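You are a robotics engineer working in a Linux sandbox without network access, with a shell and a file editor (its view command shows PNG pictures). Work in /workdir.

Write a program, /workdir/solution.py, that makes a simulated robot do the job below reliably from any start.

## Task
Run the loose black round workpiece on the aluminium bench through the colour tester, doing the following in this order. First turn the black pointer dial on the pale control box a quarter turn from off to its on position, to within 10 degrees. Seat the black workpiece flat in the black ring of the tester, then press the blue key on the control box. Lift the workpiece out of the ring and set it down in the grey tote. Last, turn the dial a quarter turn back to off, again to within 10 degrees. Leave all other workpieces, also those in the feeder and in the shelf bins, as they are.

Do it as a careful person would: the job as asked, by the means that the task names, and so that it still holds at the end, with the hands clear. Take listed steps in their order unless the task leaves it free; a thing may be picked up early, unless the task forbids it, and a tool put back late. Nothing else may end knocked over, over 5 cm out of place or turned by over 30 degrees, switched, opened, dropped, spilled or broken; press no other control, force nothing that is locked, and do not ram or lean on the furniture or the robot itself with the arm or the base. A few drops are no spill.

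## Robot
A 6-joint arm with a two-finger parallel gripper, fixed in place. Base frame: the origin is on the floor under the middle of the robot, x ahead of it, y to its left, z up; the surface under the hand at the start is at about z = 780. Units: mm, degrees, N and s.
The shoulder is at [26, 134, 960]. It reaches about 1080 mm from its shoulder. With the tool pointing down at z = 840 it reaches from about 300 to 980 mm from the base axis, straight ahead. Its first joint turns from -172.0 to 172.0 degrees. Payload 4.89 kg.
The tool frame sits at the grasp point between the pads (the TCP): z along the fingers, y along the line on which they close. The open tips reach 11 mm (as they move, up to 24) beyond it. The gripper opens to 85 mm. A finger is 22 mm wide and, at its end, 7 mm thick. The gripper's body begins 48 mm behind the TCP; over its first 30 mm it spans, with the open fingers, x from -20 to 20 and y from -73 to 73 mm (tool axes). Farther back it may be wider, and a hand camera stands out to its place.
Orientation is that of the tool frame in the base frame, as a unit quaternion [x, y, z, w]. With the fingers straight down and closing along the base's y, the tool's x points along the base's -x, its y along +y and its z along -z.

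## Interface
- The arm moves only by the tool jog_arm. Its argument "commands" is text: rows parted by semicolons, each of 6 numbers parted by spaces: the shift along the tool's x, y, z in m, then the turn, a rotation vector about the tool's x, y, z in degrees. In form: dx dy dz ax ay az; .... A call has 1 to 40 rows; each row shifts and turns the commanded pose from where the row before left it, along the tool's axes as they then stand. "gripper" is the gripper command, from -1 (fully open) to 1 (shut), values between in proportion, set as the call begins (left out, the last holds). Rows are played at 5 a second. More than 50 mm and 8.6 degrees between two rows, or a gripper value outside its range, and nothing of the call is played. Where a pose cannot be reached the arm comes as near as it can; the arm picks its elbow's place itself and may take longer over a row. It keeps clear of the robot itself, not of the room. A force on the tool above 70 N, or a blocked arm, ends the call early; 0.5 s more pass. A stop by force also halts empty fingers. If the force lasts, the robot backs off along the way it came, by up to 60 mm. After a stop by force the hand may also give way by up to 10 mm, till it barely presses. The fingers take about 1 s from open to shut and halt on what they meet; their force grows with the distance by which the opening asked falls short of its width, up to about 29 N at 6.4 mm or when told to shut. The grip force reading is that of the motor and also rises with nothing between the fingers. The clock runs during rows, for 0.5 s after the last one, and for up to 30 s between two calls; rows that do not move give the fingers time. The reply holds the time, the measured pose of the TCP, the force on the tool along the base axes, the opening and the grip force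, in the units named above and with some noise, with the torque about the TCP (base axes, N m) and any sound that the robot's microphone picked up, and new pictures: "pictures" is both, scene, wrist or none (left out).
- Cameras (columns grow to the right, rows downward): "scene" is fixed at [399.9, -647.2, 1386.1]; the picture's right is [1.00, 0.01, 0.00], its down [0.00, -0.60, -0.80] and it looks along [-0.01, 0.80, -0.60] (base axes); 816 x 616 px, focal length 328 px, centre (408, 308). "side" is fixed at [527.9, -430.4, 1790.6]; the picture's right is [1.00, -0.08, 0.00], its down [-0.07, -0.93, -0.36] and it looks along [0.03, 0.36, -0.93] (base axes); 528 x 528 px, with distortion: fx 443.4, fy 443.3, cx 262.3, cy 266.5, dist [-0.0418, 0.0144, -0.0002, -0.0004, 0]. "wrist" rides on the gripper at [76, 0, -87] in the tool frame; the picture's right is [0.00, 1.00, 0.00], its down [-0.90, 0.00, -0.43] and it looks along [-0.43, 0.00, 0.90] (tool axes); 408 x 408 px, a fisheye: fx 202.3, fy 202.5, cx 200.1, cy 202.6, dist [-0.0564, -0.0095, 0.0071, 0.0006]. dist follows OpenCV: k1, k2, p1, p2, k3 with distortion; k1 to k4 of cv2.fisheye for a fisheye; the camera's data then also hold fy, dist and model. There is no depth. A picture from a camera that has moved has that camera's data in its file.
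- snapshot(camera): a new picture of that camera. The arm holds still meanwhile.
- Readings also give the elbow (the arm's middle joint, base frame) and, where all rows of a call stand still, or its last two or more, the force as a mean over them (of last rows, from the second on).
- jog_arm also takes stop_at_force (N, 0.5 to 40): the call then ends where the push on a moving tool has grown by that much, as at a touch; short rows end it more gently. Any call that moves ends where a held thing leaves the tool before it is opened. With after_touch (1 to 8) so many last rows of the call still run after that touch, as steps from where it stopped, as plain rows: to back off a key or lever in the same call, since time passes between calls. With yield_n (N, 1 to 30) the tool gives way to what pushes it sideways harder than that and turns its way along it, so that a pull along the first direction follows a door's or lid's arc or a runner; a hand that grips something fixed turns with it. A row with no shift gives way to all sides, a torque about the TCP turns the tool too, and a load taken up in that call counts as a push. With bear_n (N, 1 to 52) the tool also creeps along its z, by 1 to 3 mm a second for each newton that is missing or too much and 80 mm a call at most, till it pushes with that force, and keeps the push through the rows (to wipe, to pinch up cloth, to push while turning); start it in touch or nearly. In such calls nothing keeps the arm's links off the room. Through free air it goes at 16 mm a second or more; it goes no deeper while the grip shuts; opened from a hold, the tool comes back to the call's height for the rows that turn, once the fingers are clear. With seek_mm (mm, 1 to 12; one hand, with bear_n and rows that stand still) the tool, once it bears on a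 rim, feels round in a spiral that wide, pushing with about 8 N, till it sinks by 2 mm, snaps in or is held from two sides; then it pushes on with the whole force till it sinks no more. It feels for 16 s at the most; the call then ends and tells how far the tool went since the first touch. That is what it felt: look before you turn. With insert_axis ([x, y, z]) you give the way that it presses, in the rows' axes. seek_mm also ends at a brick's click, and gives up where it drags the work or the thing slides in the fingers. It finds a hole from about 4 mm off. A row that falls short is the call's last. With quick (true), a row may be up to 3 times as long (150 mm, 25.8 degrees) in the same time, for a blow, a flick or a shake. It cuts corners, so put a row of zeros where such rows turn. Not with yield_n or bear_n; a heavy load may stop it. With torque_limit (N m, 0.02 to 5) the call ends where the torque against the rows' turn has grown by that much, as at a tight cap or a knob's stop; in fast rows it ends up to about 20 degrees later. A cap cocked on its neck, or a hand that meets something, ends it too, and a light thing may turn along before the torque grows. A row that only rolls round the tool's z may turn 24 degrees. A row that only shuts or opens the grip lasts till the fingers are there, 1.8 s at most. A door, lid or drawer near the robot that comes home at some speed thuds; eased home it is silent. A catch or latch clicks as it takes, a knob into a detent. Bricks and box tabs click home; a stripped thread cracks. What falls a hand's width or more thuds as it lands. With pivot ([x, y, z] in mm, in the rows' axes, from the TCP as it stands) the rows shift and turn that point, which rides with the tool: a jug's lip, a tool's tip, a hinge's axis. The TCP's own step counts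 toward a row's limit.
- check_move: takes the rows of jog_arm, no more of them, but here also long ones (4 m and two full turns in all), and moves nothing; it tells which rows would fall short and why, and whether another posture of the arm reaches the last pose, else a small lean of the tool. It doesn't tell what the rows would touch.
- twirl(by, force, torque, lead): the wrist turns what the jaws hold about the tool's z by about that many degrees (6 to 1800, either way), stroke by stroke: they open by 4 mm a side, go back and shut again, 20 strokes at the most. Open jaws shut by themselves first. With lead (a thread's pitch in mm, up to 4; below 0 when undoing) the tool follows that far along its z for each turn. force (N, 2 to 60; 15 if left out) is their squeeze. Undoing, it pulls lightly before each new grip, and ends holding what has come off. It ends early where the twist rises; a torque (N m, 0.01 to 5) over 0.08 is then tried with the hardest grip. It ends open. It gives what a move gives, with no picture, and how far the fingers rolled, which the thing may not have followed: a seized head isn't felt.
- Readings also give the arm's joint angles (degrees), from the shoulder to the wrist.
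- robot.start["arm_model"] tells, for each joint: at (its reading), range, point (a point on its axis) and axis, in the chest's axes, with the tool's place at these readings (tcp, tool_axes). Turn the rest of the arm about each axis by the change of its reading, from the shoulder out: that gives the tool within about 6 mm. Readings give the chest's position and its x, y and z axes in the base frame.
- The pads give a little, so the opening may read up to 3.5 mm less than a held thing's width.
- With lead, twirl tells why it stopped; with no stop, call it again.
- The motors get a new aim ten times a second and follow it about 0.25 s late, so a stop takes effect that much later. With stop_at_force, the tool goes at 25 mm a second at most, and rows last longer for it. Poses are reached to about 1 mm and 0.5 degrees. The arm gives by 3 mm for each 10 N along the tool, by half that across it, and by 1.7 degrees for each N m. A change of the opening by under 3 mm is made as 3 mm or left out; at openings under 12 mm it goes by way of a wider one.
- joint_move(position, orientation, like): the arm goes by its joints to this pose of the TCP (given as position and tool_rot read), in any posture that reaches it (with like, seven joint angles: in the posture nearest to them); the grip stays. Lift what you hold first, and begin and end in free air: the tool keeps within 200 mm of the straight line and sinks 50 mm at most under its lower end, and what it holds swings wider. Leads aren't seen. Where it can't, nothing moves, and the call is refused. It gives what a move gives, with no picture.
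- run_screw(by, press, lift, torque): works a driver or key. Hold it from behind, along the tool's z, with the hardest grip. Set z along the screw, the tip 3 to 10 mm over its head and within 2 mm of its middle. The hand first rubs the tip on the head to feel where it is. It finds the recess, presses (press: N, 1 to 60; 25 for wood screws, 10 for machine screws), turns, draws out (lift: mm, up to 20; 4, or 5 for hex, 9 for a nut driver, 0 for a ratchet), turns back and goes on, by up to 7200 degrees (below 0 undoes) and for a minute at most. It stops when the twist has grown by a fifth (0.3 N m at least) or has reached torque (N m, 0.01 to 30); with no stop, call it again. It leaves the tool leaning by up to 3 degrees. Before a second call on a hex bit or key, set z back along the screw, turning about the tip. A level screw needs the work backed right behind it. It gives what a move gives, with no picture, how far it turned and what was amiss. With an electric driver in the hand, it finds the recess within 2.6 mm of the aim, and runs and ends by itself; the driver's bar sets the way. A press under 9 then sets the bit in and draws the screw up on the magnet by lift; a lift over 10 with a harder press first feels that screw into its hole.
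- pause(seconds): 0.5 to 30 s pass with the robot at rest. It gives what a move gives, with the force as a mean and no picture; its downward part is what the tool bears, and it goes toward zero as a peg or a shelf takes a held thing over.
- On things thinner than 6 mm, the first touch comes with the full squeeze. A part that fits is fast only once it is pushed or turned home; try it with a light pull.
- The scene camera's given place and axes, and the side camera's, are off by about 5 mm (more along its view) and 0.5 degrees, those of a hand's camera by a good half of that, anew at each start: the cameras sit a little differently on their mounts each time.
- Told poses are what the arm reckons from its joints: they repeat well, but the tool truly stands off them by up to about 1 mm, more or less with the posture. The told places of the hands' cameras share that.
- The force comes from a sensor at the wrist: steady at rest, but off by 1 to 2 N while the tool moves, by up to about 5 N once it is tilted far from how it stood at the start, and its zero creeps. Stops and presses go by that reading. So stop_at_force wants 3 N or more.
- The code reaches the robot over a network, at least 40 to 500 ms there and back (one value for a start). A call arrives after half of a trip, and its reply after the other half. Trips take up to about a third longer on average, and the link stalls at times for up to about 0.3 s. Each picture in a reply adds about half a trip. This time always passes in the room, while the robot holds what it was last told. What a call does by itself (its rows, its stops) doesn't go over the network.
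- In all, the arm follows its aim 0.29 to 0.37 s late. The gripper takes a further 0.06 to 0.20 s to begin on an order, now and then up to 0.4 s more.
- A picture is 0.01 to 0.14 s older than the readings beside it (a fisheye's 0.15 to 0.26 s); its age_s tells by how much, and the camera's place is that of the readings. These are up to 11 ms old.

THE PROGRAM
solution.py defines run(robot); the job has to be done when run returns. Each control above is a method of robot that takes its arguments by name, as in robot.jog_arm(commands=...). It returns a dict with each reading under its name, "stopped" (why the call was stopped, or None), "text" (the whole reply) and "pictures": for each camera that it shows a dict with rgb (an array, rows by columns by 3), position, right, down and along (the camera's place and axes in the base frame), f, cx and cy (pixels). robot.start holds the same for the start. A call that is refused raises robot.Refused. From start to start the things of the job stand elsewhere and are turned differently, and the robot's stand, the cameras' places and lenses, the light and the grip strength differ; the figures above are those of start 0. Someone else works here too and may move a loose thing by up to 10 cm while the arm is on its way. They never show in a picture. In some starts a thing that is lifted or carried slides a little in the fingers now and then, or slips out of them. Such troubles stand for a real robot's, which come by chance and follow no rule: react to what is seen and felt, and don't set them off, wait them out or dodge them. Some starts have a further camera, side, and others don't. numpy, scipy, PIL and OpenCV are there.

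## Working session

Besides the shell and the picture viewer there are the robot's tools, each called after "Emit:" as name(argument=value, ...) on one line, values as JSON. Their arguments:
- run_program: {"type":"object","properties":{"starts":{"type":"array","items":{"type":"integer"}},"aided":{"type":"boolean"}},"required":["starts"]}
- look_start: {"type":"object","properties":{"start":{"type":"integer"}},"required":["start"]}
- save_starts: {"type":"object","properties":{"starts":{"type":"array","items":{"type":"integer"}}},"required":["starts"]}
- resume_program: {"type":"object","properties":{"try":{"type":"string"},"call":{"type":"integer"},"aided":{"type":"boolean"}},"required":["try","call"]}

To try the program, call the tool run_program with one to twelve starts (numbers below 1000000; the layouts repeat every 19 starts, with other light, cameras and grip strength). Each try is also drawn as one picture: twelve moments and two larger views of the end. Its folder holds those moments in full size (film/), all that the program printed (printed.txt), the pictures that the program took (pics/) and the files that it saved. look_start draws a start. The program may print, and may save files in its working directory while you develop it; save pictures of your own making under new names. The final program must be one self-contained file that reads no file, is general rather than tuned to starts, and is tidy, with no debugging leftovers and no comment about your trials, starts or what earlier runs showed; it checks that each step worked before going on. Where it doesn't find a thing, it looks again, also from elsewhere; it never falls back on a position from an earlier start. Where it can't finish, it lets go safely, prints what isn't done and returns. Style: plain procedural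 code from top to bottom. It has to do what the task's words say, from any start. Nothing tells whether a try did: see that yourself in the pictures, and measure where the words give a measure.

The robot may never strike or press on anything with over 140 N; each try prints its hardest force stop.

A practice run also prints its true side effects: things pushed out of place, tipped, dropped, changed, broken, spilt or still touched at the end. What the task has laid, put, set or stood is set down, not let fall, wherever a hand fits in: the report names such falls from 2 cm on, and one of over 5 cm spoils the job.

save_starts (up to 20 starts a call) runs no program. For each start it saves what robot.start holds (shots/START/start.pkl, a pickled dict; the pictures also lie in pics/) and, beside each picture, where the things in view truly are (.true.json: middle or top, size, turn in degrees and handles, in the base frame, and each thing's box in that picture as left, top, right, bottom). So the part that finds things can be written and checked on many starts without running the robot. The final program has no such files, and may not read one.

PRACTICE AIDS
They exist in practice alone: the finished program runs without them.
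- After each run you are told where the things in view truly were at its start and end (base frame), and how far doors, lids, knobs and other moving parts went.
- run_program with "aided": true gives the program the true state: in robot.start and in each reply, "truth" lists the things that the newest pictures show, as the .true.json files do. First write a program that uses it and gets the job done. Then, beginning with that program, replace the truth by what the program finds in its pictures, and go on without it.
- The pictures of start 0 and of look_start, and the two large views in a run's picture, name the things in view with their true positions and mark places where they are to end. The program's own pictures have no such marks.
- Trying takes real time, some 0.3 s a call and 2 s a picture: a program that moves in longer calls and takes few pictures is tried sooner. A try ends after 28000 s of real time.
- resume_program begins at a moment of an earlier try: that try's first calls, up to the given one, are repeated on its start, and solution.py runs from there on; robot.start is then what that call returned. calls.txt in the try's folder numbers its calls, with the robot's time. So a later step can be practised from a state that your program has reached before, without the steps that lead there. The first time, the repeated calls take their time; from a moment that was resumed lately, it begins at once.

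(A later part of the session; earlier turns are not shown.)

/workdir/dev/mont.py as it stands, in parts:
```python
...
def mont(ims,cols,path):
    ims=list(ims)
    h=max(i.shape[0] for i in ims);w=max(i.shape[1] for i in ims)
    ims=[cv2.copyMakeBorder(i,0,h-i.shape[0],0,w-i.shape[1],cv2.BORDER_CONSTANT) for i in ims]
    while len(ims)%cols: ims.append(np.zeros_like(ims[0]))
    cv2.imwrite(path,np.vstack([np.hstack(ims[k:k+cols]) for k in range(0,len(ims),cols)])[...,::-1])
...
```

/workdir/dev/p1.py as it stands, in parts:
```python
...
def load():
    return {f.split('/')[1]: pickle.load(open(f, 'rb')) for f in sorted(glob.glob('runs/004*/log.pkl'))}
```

```bash
cd /workdir && python3 - <<'EOF'
import glob,json,cv2,numpy as np,sys
sys.path.insert(0,'dev');from mont import mont,lab
ims=[];ex=[]
for d in sorted(glob.glob('runs/02[23]_*')):
    F=sorted(glob.glob(d+'/pics/*_wrist.json'))[1:]; Z=[json.load(open(f))['position'][2] for f in F]
    T=[i for i,z in enumerate(Z) if 963<z<971]
    rd=lambda i:cv2.imread(F[i][:-4]+'png')[...,::-1].copy()
    print(d[-5:],len(F),'tester looks',T)
    ims.append(lab(cv2.resize(rd(T[-2])[20:260,110:290],None,fx=1.1,fy=1.1),d[-5:]))
    if d[-5:] in('40101','40104'):
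        L=[i for i in range(T[0]+3,T[1]) if Z[i]<950 or 1115<Z[i]<1128]
        print([(F[i][-14:-11],Z[i]) for i in range(T[0]+3,T[1])])
        ex+=[lab(cv2.resize(rd(i),(264,264)),d[-5:]+' '+F[i][-14:-11]) for i in L[:5]]
mont(ims,7,'v/m.png'); mont(ex,5,'v/m2.png')
EOF
md5sum solution.py
```

```text
40101 29 tester looks [9, 21, 22, 23]
[('034', 984.9), ('047', 986.0), ('051', 1235.6), ('053', 1120.4), ('058', 894.5), ('063', 1119.8), ('065', 1119.6), ('070', 893.6), ('074', 931.3)]
40102 26 tester looks [9, 18, 19, 20]
40103 26 tester looks [9, 18, 19, 20]
40104 30 tester looks [9, 22, 23, 24]
[('034', 985.1), ('046', 985.5), ('050', 1234.0), ('053', 1119.1), ('056', 1121.0), ('058', 1119.0), ('061', 1235.1), ('063', 1119.9), ('068', 893.9), ('073', 931.9)]
40105 26 tester looks [9, 18, 19, 20]
40106 24 tester looks [7, 16, 17, 18]
40107 26 tester looks [9, 18, 19, 20]
40108 26 tester looks [9, 18, 19, 20]
40109 24 tester looks [7, 16, 17, 18]
40110 26 tester looks [9, 18, 19, 20]
40111 26 tester looks [9, 18, 19, 20]
40112 24 tester looks [7, 16, 17, 18]
40113 26 tester looks [9, 18, 19, 20]
40114 27 tester looks [10, 19, 20, 21]
40115 26 tester looks [9, 18, 19, 20]
40116 26 tester looks [9, 18, 19, 20]
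40117 26 tester looks [9, 18, 19, 20]
40118 26 tester looks [9, 18, 19, 20]
40119 26 tester looks [9, 18, 19, 20]
b30510ffec32c1a8a00e3b3c693b2e4b  solution.py
```

View /workdir/v/m.png

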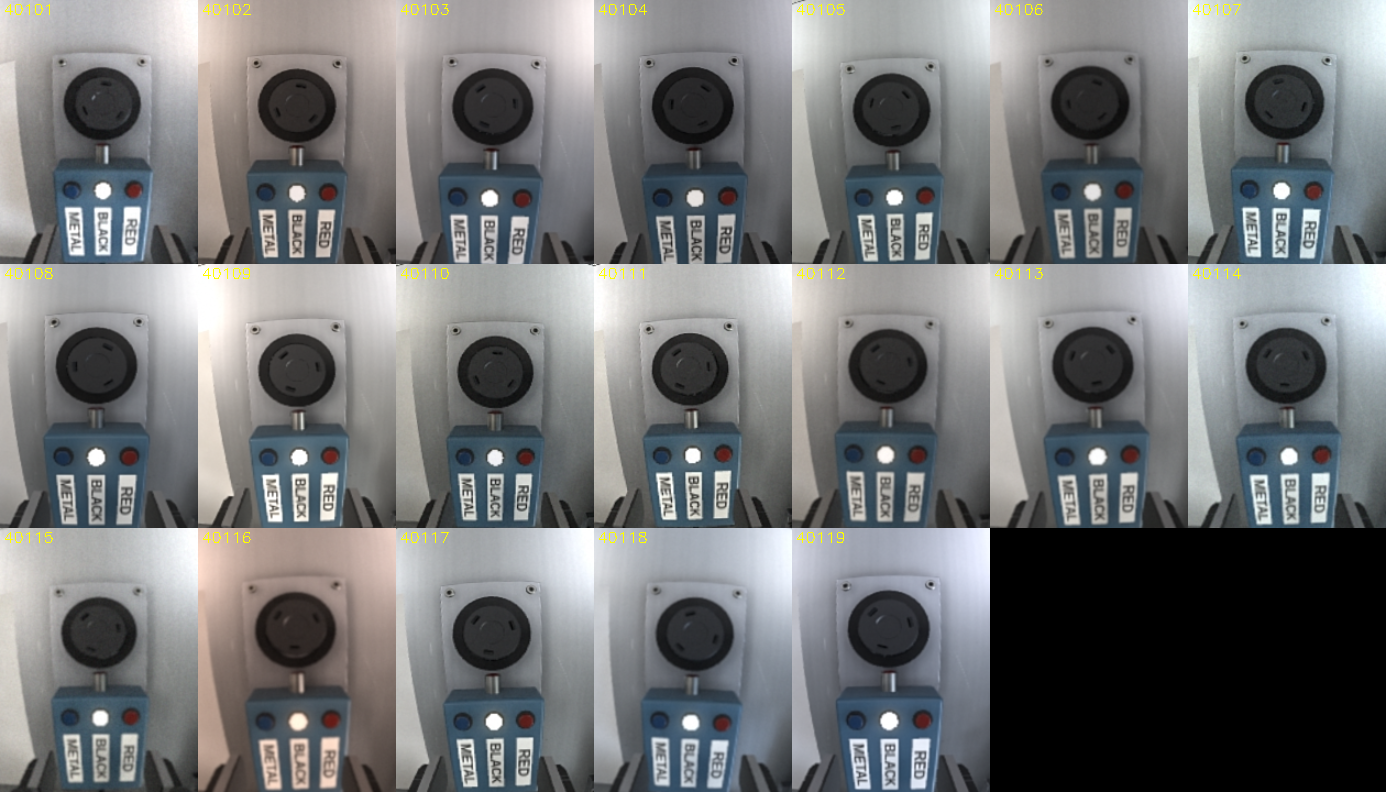

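View /workdir/v/m2.png

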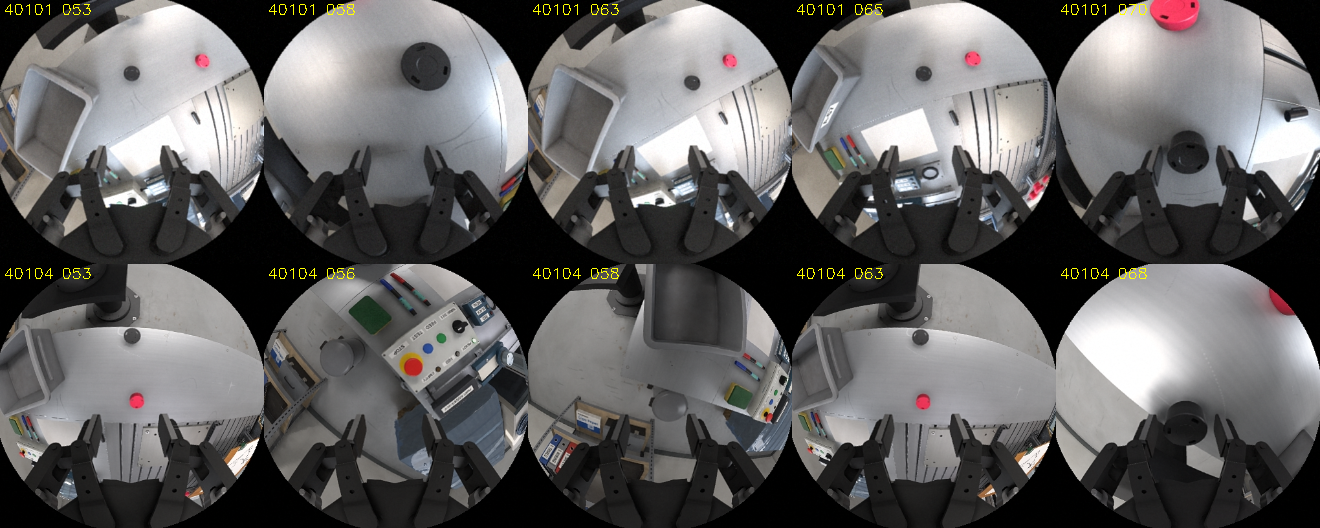

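```bash
cd /workdir && md5sum solution.py && wc -l solution.py && ls && cat solution.py | sed -n 1,420p
```

```text
b30510ffec32c1a8a00e3b3c693b2e4b  solution.py
986 solution.py
__pycache__
dev
mk.sh
pics
rep.py
runs
shots
solution.py
src
start0
summ.py
v
"""Run the loose black workpiece through the colour tester and into the tote.

Everything is found with the hand camera. Lengths are in mm, angles in degrees.
A pose is [x, y, z, yaw, lean about the tool's x, lean about the tool's y];
with all three angles at zero the fingers point down and close along the base's y.
"""
import itertools
from types import SimpleNamespace

import cv2
import numpy as np
from scipy import ndimage
from scipy.optimize import least_squares
from scipy.spatial.transform import Rotation

# Sizes of the things, and their heights over the floor.
BENCH = 780.0
PIECE_RADIUS, PIECE_HEIGHT = 20.0, 22.0
PANEL_TOP, KEY_TOP, KEY_RADIUS = BENCH + 55, BENCH + 58, 12.0
DIAL_BASE_TOP, DIAL_TOP, DIAL_RADIUS, DIAL_BAR = BENCH + 61, BENCH + 75, 16.5, 10.0
KEY_TO_GREEN, KEY_TO_DIAL = 41.0, 98.0
DIAL_OFF, DIAL_ON = -90.0, -180.0       # the pointer's heading, counted from the line blue key -> dial
NEST_FLOOR, RING_TOP, RING_INNER, RING_OUTER = BENCH + 10, BENCH + 16, 22.0, 30.0
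SENSOR_TOP, RING_TO_LAMP = BENCH + 48, 61.0
TOTE_FLOOR, TOTE_RIM, RIM_WIDTH = BENCH + 4, BENCH + 120, 12.0
TOTE_HALF = np.array([150.0, 100.0])
FREE_BENCH = np.array([[-150.0, -100.0], [830.0, 580.0]])   # corners, from the blue key along and across the box

# The robot: first axis, shoulder height, sideways and forward offset of the wrist, its height over the TCP.
ARM_AXIS = np.array([60.0, 0.0])
SHOULDER, WRIST_SIDE, WRIST_AHEAD, WRIST_UP = 960.0, 133.0, 100.0, 242.0
ARM_STRETCH, NEAREST_REACH, WRIST_TURN = 795.0, 255.0, 160.0
FULL_OPENING, FINGER_HALF_WIDTH, FINGER_THICKNESS, CAMERA_ASIDE = 85.0, 11.0, 7.0, 76.0

# Ways of working.
TRAVEL = TOTE_RIM + 65      # TCP height at which the hand and its load pass over everything
OVERLOOK = TRAVEL + 70      # TCP height for a first look at a place
LOW_CARRY = BENCH + 38      # height of the workpiece's foot while it is carried over open bench
TIP_LIFT = 7.5              # fingertips over the workpiece's foot, so that they stay above the ring
PIECE_OPENING, DIAL_OPENING = 56.0, 26.0
KEY_LEAN = 12.0             # lean of the fingers that press a key
EDGE_BLUR = 0.25            # how much smaller a dark thing looks than it is
ATTEMPTS = 6

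# Arcs round the robot to search from, in turn: radius, height over the bench, bearings and leans.
LOOKOUTS = ((450, 370, (-25, 15), (0,)),
            (700, 300, (0, -25), (0,)),
            (450, 320, (-50, -5, 40), (0, -25)),
            (800, 260, (10, -12, -34), (0,)))


# ---------------------------------------------------------------- geometry

def heading(angle):
    return np.stack([np.cos(np.radians(angle)), np.sin(np.radians(angle))], -1)


def angle_of(vector):
    return float(np.degrees(np.arctan2(vector[1], vector[0])))


def wrap(angle, period=360.0):
    return (angle + period / 2) % period - period / 2


def distance(a, b):
    return float(np.linalg.norm(np.subtract(a[:2], b[:2])))


def frame(angle):
    """Rows: the unit vectors along and across a heading."""
    return heading(np.array([angle, angle + 90.0]))


def pose_at(xy, z, yaw, lean=(0.0, 0.0)):
    return np.array([xy[0], xy[1], z, yaw, lean[0], lean[1]], float)


def tool_axes(pose):
    yaw = Rotation.from_euler("z", pose[3], degrees=True).as_matrix()
    lean = Rotation.from_euler("XY", pose[4:], degrees=True).as_matrix()
    return yaw @ np.diag([-1.0, 1.0, -1.0]) @ lean


def pose_of(reading, near_yaw):
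    axes = np.diag([-1.0, 1.0, -1.0]) @ Rotation.from_quat(reading["tool_rot"]).as_matrix()
    turn, lean_x, lean_y = Rotation.from_matrix(axes).as_euler("ZXY", degrees=True)
    return np.r_[reading["position"], near_yaw + wrap(-turn - near_yaw), lean_x, lean_y]


def bearing(xy):
    """The first joint's angle with the tool over xy; the wrist is mid-range at this yaw."""
    arm = np.asarray(xy[:2]) - ARM_AXIS
    return angle_of(arm) - np.degrees(np.arcsin(min(1.0, WRIST_SIDE / np.linalg.norm(arm))))


def easy_yaw(xy, yaw, period=360.0):
    """Among equivalent yaws, the one that leaves the wrist most room."""
    return bearing(xy) + wrap(yaw - bearing(xy), period)


def farthest_reach(z):
    level = np.sqrt(max(ARM_STRETCH ** 2 - (z + WRIST_UP - SHOULDER) ** 2, 0.0))
    return float(np.hypot(level + WRIST_AHEAD, WRIST_SIDE))


def within_reach(pose):
    """The pose, drawn towards or away from the robot as far as the arm needs."""
    arm = pose[:2] - WRIST_UP * tool_axes(pose)[:2, 2] - ARM_AXIS
    length = np.linalg.norm(arm)
    shift = np.clip(length, NEAREST_REACH, farthest_reach(pose[2])) - length
    return np.r_[pose[:2] + arm / length * shift, pose[2:]]


def drawn_back(pose, z):
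    """The pose moved along the fingers to the height z."""
    along = tool_axes(pose)[:, 2]
    return np.r_[pose[:3] + along * (z - pose[2]) / along[2], pose[3:]]


def pose_with(point, place, angles):
    """The pose with these angles that brings a point of the tool frame to a place."""
    return np.r_[place - tool_axes(np.r_[place, angles]) @ point, angles]


def camera_over(xy, z, yaw):
    return pose_at(xy[:2] + CAMERA_ASIDE * heading(yaw), z, yaw)


def tip_length(opening):
    """How far the fingertips reach beyond the TCP; they swing on links."""
    return float(np.sqrt(57.0 ** 2 - (opening / 2 - 6) ** 2) - 33.0)


def hand_boxes(opening):
    """The hand as boxes (x, y and z ranges) in the tool frame: fingers first, then body and camera."""
    gap, tip = opening / 2, tip_length(opening)
    boxes = []
    for side in (-1, 1):
        boxes.append([(-11, 11), (side * gap, side * (gap + 9)), (tip - 38, tip)])
        boxes.append([(-18, 18), (side * gap, side * min(gap + 32, 73)), (-50, tip - 36)])
        boxes.append([(-20, 20), (0, side * 73), (-90, -47)])
    boxes.append([(-38, 38), (-38, 38), (-160, -95)])
    boxes.append([(-57, -30), (-22, 22), (-122, -82)])
    boxes.append([(38, 98), (-16, 16), (-125, -84)])
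    return boxes


def box_points(box, spacing=10.0):
    lines = [np.linspace(a, b, int(abs(b - a) // spacing) + 2) for a, b in box]
    return np.array(list(itertools.product(*lines)))


# ---------------------------------------------------------------- pictures

def mounted(picture, mount):
    """The fisheye camera of a picture, moved by the mount's shift (mm) and turn (degrees)."""
    axes = Rotation.from_matrix(np.stack([picture["right"], picture["down"], picture["along"]], 1)).as_matrix()
    return {"position": picture["position"] + axes @ mount[:3],
            "axes": axes @ Rotation.from_rotvec(mount[3:], degrees=True).as_matrix(),
            "focal": np.array([picture["f"], picture.get("fy", picture["f"])]),
            "centre": np.array([picture["cx"], picture["cy"]]),
            "bend": np.r_[np.asarray(picture["dist"])[::-1], 1.0]}


def project(camera, points):
    local = (np.asarray(points, float) - camera["position"]) @ camera["axes"]
    side = np.maximum(np.hypot(local[..., 0], local[..., 1]), 1e-9)
    angle = np.minimum(np.arctan2(side, local[..., 2]), 1.5)
    radius = angle * np.polyval(camera["bend"], angle ** 2)
    return camera["centre"] + camera["focal"] * local[..., :2] * (radius / side)[..., None]


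def make_view(picture, mount, pose, opening):
    """A camera with its picture as layers, and a mask of what the hand and the lens leave visible."""
    view = mounted(picture, mount)
    rgb = picture["rgb"].astype(np.float32)
    red, green, blue = np.moveaxis(np.log(rgb + 12), 2, 0)
    clear = np.zeros(rgb.shape[:2], np.uint8)
    cv2.circle(clear, tuple(int(c) for c in view["centre"]), int(view["focal"][0]), 1, -1)
    for box in hand_boxes(opening)[:6]:
        pixels = project(view, pose[:3] + box_points(box) @ tool_axes(pose).T)
        cv2.fillConvexPoly(clear, cv2.convexHull(pixels.astype(np.int32)), 0)
    view.update(picture=picture, pose=pose, grey=rgb.mean(2), light=np.log(rgb.mean(2) + 8),
                red=rgb[..., 0].copy(), blue=blue - np.maximum(red, green), green=green - np.maximum(red, blue),
                cool=blue - red, colour=np.ptp([red, green, blue], axis=0),
                clear=cv2.erode(clear, np.ones((7, 7), np.uint8)).astype(np.float32))
    return view


def sample(view, layer, xy, z):
    """A layer of the picture at the points xy (rows by columns by 2) of the level plane z."""
    pixels = project(view, np.dstack([xy, np.full(xy.shape[:2], z)])).astype(np.float32)
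    return cv2.remap(view[layer], pixels[..., 0], pixels[..., 1],
                     cv2.INTER_LINEAR if layer == "clear" else cv2.INTER_CUBIC)


def grid(centre, half, step):
    line = np.arange(-half, half + step / 2, step)
    return np.dstack(np.meshgrid(centre[0] + line, centre[1] + line, indexing="ij"))


def search_grid(view, z):
    """A grid over what the camera sees of the plane z, about as fine as its pixels."""
    height = view["position"][2] - z
    step = max(1.5, height / 220)
    middle = drawn_back(np.r_[view["position"], view["pose"][3:]], z)
    return grid(middle, max(1.4 * height, 250.0), step), step


def around(image, radius, count=16):
    """For each cell the values on a circle around it, sorted."""
    shifted = [cv2.warpAffine(image, np.array([[1, 0, dx], [0, 1, dy]]), image.shape[::-1],
                              borderMode=cv2.BORDER_REPLICATE)
               for dx, dy in radius * heading(np.arange(count) * 360 / count)]
    return np.sort(shifted, axis=0)


def in_sight(view, xy, z, margin):
    """Which cells of a grid are visible together with a margin (in cells) around them."""
    return ndimage.distance_transform_edt(sample(view, "clear", xy, z) > 0.5) > margin


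def peaks(score, least, spacing, count):
    cells = np.argwhere((score > least) & (score == ndimage.maximum_filter(score, int(spacing) | 1)))
    return sorted(map(tuple, cells), key=lambda cell: -score[cell])[:count]


def edge_offsets(view, layer, xy, z, normals, window, rising=True):
    """Along each normal, where the steepest edge lies (dark to bright, if rising), and how steep it is."""
    pixel = np.linalg.norm(np.r_[xy.mean(0), z] - view["position"]) / view["focal"][0]
    steps = np.arange(-window - 3 * pixel, window + 3 * pixel, pixel / 8)
    profiles = sample(view, layer, xy[:, None] + normals[:, None] * steps[:, None], z)
    slope = ndimage.gaussian_filter1d(profiles, 5.0, axis=1, order=1) * 8
    slope = slope if rising else np.abs(slope)
    slope[:, np.abs(steps) > window] = -np.inf
    return steps[slope.argmax(1)], slope.max(1), pixel


def robust_solve(matrix, values, scale):
    weights = np.ones(len(values))
    for _ in range(10):
        solution = np.linalg.lstsq(matrix * weights[:, None], values * weights, rcond=None)[0]
        misfit = values - matrix @ solution
        weights = 1 / np.sqrt(1 + (misfit / scale) ** 2)
    return solution, misfit


def outline(view, centre, radius, foot, top):
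    """The outline of an upright cylinder, cast from the camera on its mid-height plane."""
    eye, normals = view["position"], heading(np.arange(0, 360, 5.0))
    scales = ((foot + top) / 2 - eye[2]) / (np.array([foot, top]) - eye[2])
    middles = eye[:2] + (centre - eye[:2]) * scales[:, None]
    end = np.argmax(normals @ middles.T + radius * scales, axis=1)
    return middles[end] + normals * (radius * scales[end])[:, None], normals


def fit_round(view, centre, radius, foot, top, layer="grey"):
    """Fit a dark round thing near centre: its middle, its excess radius, the share of its outline that fits."""
    centre, excess, z = np.array(centre[:2], float), 0.0, (foot + top) / 2
    for window in (7.0, 3.5, 2.5):
        points, normals = outline(view, centre, radius + excess, foot, top)
        seen = sample(view, "clear", points[None], z)[0] > 0.5
        if seen.sum() < 24:
            return centre, excess, 0.0
        offsets, slopes, pixel = edge_offsets(view, layer, points[seen], z, normals[seen], window)
        change, misfit = robust_solve(np.c_[normals[seen], np.ones(seen.sum())], offsets, 0.4 * pixel)
        centre, excess = centre + change[:2], excess + change[2]
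    return centre, excess, float(np.mean((np.abs(misfit) < 0.8 * pixel) & (slopes > 1.0)))


# ---------------------------------------------------------------- finding the things

def find_panel(view):
    """The blue key and the heading from it over the green key to the dial, or None."""
    xy, step = search_grid(view, KEY_TOP)
    seen = in_sight(view, xy, KEY_TOP, 10 / step)
    spots = []
    for layer, sign, radius in (("blue", 1, 20), ("green", 1, 20), ("light", -0.4, 30)):
        image = cv2.GaussianBlur(sign * sample(view, layer, xy, KEY_TOP), (0, 0), 3.5 / step)
        spots.append((image - around(image, radius / step)[11]) * seen)
    best, found, angles = 0.12, None, np.arange(0, 360, 2.0)
    for cell in peaks(spots[0], best, 30 / step, 8):
        green, dark = [ndimage.map_coordinates(spot, (cell + heading(angles) * length / step).T, order=1)
                       for spot, length in ((spots[1], KEY_TO_GREEN), (spots[2], KEY_TO_DIAL))]
        way = np.argmax(np.minimum(green, dark) + green)
        score = min(spots[0][cell], green[way], dark[way])
        if score > best:
            best, found = score, (xy[cell], angles[way])
    return found


def pointer_angle(view, dial):
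    """The heading of the white line on the dial's bar, or None."""
    angles = np.arange(0, 360, 1.0)
    line = dial + heading(angles)[:, None] * np.arange(12.0, 19.5)[:, None]
    middle, left, right = [sample(view, "light", line + side * heading(angles + 90)[:, None], DIAL_TOP).mean(1)
                           for side in (0.0, 3.2, -3.2)]
    ridge = middle - np.maximum(left, right)
    return float(angles[ridge.argmax()]) if ridge.max() > 0.2 else None


def find_ring(view):
    """The middle of a black ring of the tester's size with a bright inside, or None."""
    z = (NEST_FLOOR + RING_TOP) / 2
    xy, step = search_grid(view, z)
    light = cv2.GaussianBlur(sample(view, "light", xy, z), (0, 0), 1.2 / step)
    bright = np.minimum(around(light, 11 / step)[1], around(light, 37 / step)[4])
    score = (bright - around(light, 26 / step)[13]) * in_sight(view, xy, z, 30 / step)
    for cell in peaks(score, 0.3, 40 / step, 3):
        centre, excess, share = fit_round(view, xy[cell], RING_OUTER, NEST_FLOOR, RING_TOP)
        if share > 0.75 and abs(excess) < 3:
            return centre
    return None


def sensor_heading(view, ring):
    """The heading from the ring to the blue sensor housing."""
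    angles = np.arange(0, 360, 1.0)
    xy = ring + heading(angles)[:, None] * np.arange(55.0, 120.0, 2.0)[:, None]
    cool = sample(view, "cool", xy, SENSOR_TOP)
    blueness = np.clip(cool - np.median(cool), 0, 0.4) * sample(view, "clear", xy, SENSOR_TOP)
    return float(angles[ndimage.gaussian_filter1d(blueness.mean(1), 20, mode="wrap").argmax()])


def lamp_brightness(view, ring, sensor):
    """How much brighter the tester's middle lamp is than the housing around it (log ratio)."""
    xy = grid(ring + RING_TO_LAMP * heading(sensor), 10.0, 0.5)
    light = cv2.GaussianBlur(sample(view, "light", xy, SENSOR_TOP), (0, 0), 3)
    return float(light[8:-8, 8:-8].max() - np.percentile(light, 25))


def rim_points(tote, inset):
    """Points on the tote's rim, inset from its outer edge, with their outward normals and side numbers."""
    points, normals, sides = [], [], []
    for side, normal in enumerate(heading(np.arange(4) * 90.0)):
        along = np.linspace(-1, 1, 16) * (TOTE_HALF[1 - side % 2] - 25)
        points += list(normal * (TOTE_HALF[side % 2] - inset) + along[:, None] * normal[::-1] * [-1, 1])
        normals += [normal] * 16
        sides += [side] * 16
    return tote[:2] + np.array(points) @ frame(tote[2]), np.array(normals) @ frame(tote[2]), np.array(sides)


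def is_hollow(view, tote):
    """Whether the inside of a tote at this place is darker than its rim, nearly all over."""
    inside = tote[:2] + grid((0, 0), 1.0, 0.04) * (TOTE_HALF - 2 * RIM_WIDTH) @ frame(tote[2])
    inside, rim = [sample(view, "light", xy, TOTE_RIM)[sample(view, "clear", xy, TOTE_RIM) > 0.5]
                   for xy in (inside, rim_points(tote, RIM_WIDTH / 2)[0][None])]
    return min(len(inside), len(rim)) > 10 and np.median(rim) - np.percentile(inside, 90) > 0.05


def fit_tote(view, tote):
    """Fit both edges of the rim near tote (x, y, heading); also tell how well three of its sides are borne out."""
    for window in (9.0, 5.0, 4.0):
        rows, values, marks = [], [], []
        for inset in (RIM_WIDTH, 0.0):
            points, normals, sides = rim_points(tote, inset)
            offsets, slopes, _ = edge_offsets(view, "light", points, TOTE_RIM, normals, window, rising=inset > 0)
            good = (sample(view, "clear", points[None], TOTE_RIM)[0] > 0.5) & (slopes > 0.015)
            lever = (points - tote[:2])[:, ::-1] * [-1, 1]
            rows.append(np.c_[normals, np.radians((lever * normals).sum(1))][good])
            values.append(offsets[good])
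            marks.append(sides[good])
        rows, values, marks = np.vstack(rows), np.concatenate(values), np.concatenate(marks)
        if len(values) < 30:
            return tote, 0.0
        change, misfit = robust_solve(rows, values, 1.5)
        tote = tote + change
    shares = np.bincount(marks[np.abs(misfit) < 2.5], minlength=4) / 32
    return tote, float(np.sort(shares)[1:].mean()) if is_hollow(view, tote) else 0.0


def find_tote(view, *guesses):
    """Search the whole view for the tote; the answer is the best one of fit_tote."""
    step, candidates = 3.0, []
    xy = grid(view["position"], 1.2 * (view["position"][2] - TOTE_RIM) + 200, step)
    light = cv2.GaussianBlur(sample(view, "light", xy, TOTE_RIM), (0, 0), 0.8)
    slope = np.dstack(np.gradient(light)) * in_sight(view, xy, TOTE_RIM, 2)[..., None]
    size = int(np.linalg.norm(TOTE_HALF) / step) + 2
    for angle in np.arange(0, 180, 3.0):
        score = 0
        for inset in (RIM_WIDTH, 0.0):
            points, normals, sides = rim_points(np.array([0.0, 0.0, angle]), inset)
            for side in range(4):
                normal = normals[sides == side][0]
                across, along = slope @ normal, slope @ (normal[::-1] * [-1, 1])
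                edge = np.clip((across if inset else np.abs(across)) - np.abs(along), -0.02, 0.05)
                edge = np.pad(edge.astype(np.float32), size)
                for i, j in np.round(points[sides == side][::2] / step).astype(int) + size:
                    score = score + edge[i:i + len(xy), j:j + len(xy)]
        cell = np.unravel_index(score.argmax(), score.shape)
        candidates.append((score[cell], np.r_[xy[cell], angle]))
    candidates.sort(key=lambda candidate: -candidate[0])
    guesses += tuple(tote for _, tote in candidates[:4])
    return max((fit_tote(view, tote) for tote in guesses), key=lambda fit: fit[1])


def find_pieces(view):
    """Places of black things of about the workpiece's size, the clearest first."""
    z = BENCH + PIECE_HEIGHT / 2
    xy, step = search_grid(view, z)
    light = cv2.GaussianBlur(sample(view, "light", xy, z), (0, 0), 1.5 / step)
    colour = cv2.GaussianBlur(sample(view, "colour", xy, z), (0, 0), 5 / step)
    score = around(light, 31 / step)[4] - np.maximum(around(light, 10 / step)[13], around(light, 4 / step)[13])
    score = cv2.GaussianBlur(score, (0, 0), 2 / step) * in_sight(view, xy, z, 18 / step) * (colour < 0.35)
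    found = []
    for cell in peaks(score, 0.12, 40 / step, 16):
        centre, excess, share = fit_round(view, xy[cell], PIECE_RADIUS, BENCH, BENCH + PIECE_HEIGHT)
        roundness = share - abs(excess) / 10
        found.append((max(roundness, 0.3) + min(score[cell], 0.5), centre if roundness > 0.3 else xy[cell]))
    return [centre for _, centre in sorted(found, key=lambda entry: -entry[0])]


def is_dark(view, xy, z, half):
    """Whether a square patch is darker all over than what lies round it."""
    inside, outside = [sample(view, "light", grid(xy, size, size / 15), z) for size in (half, 45.0)]
    return np.percentile(outside, 70) - np.percentile(inside, 90) > 0.15


def flat_piece(view, xy, floor):
```

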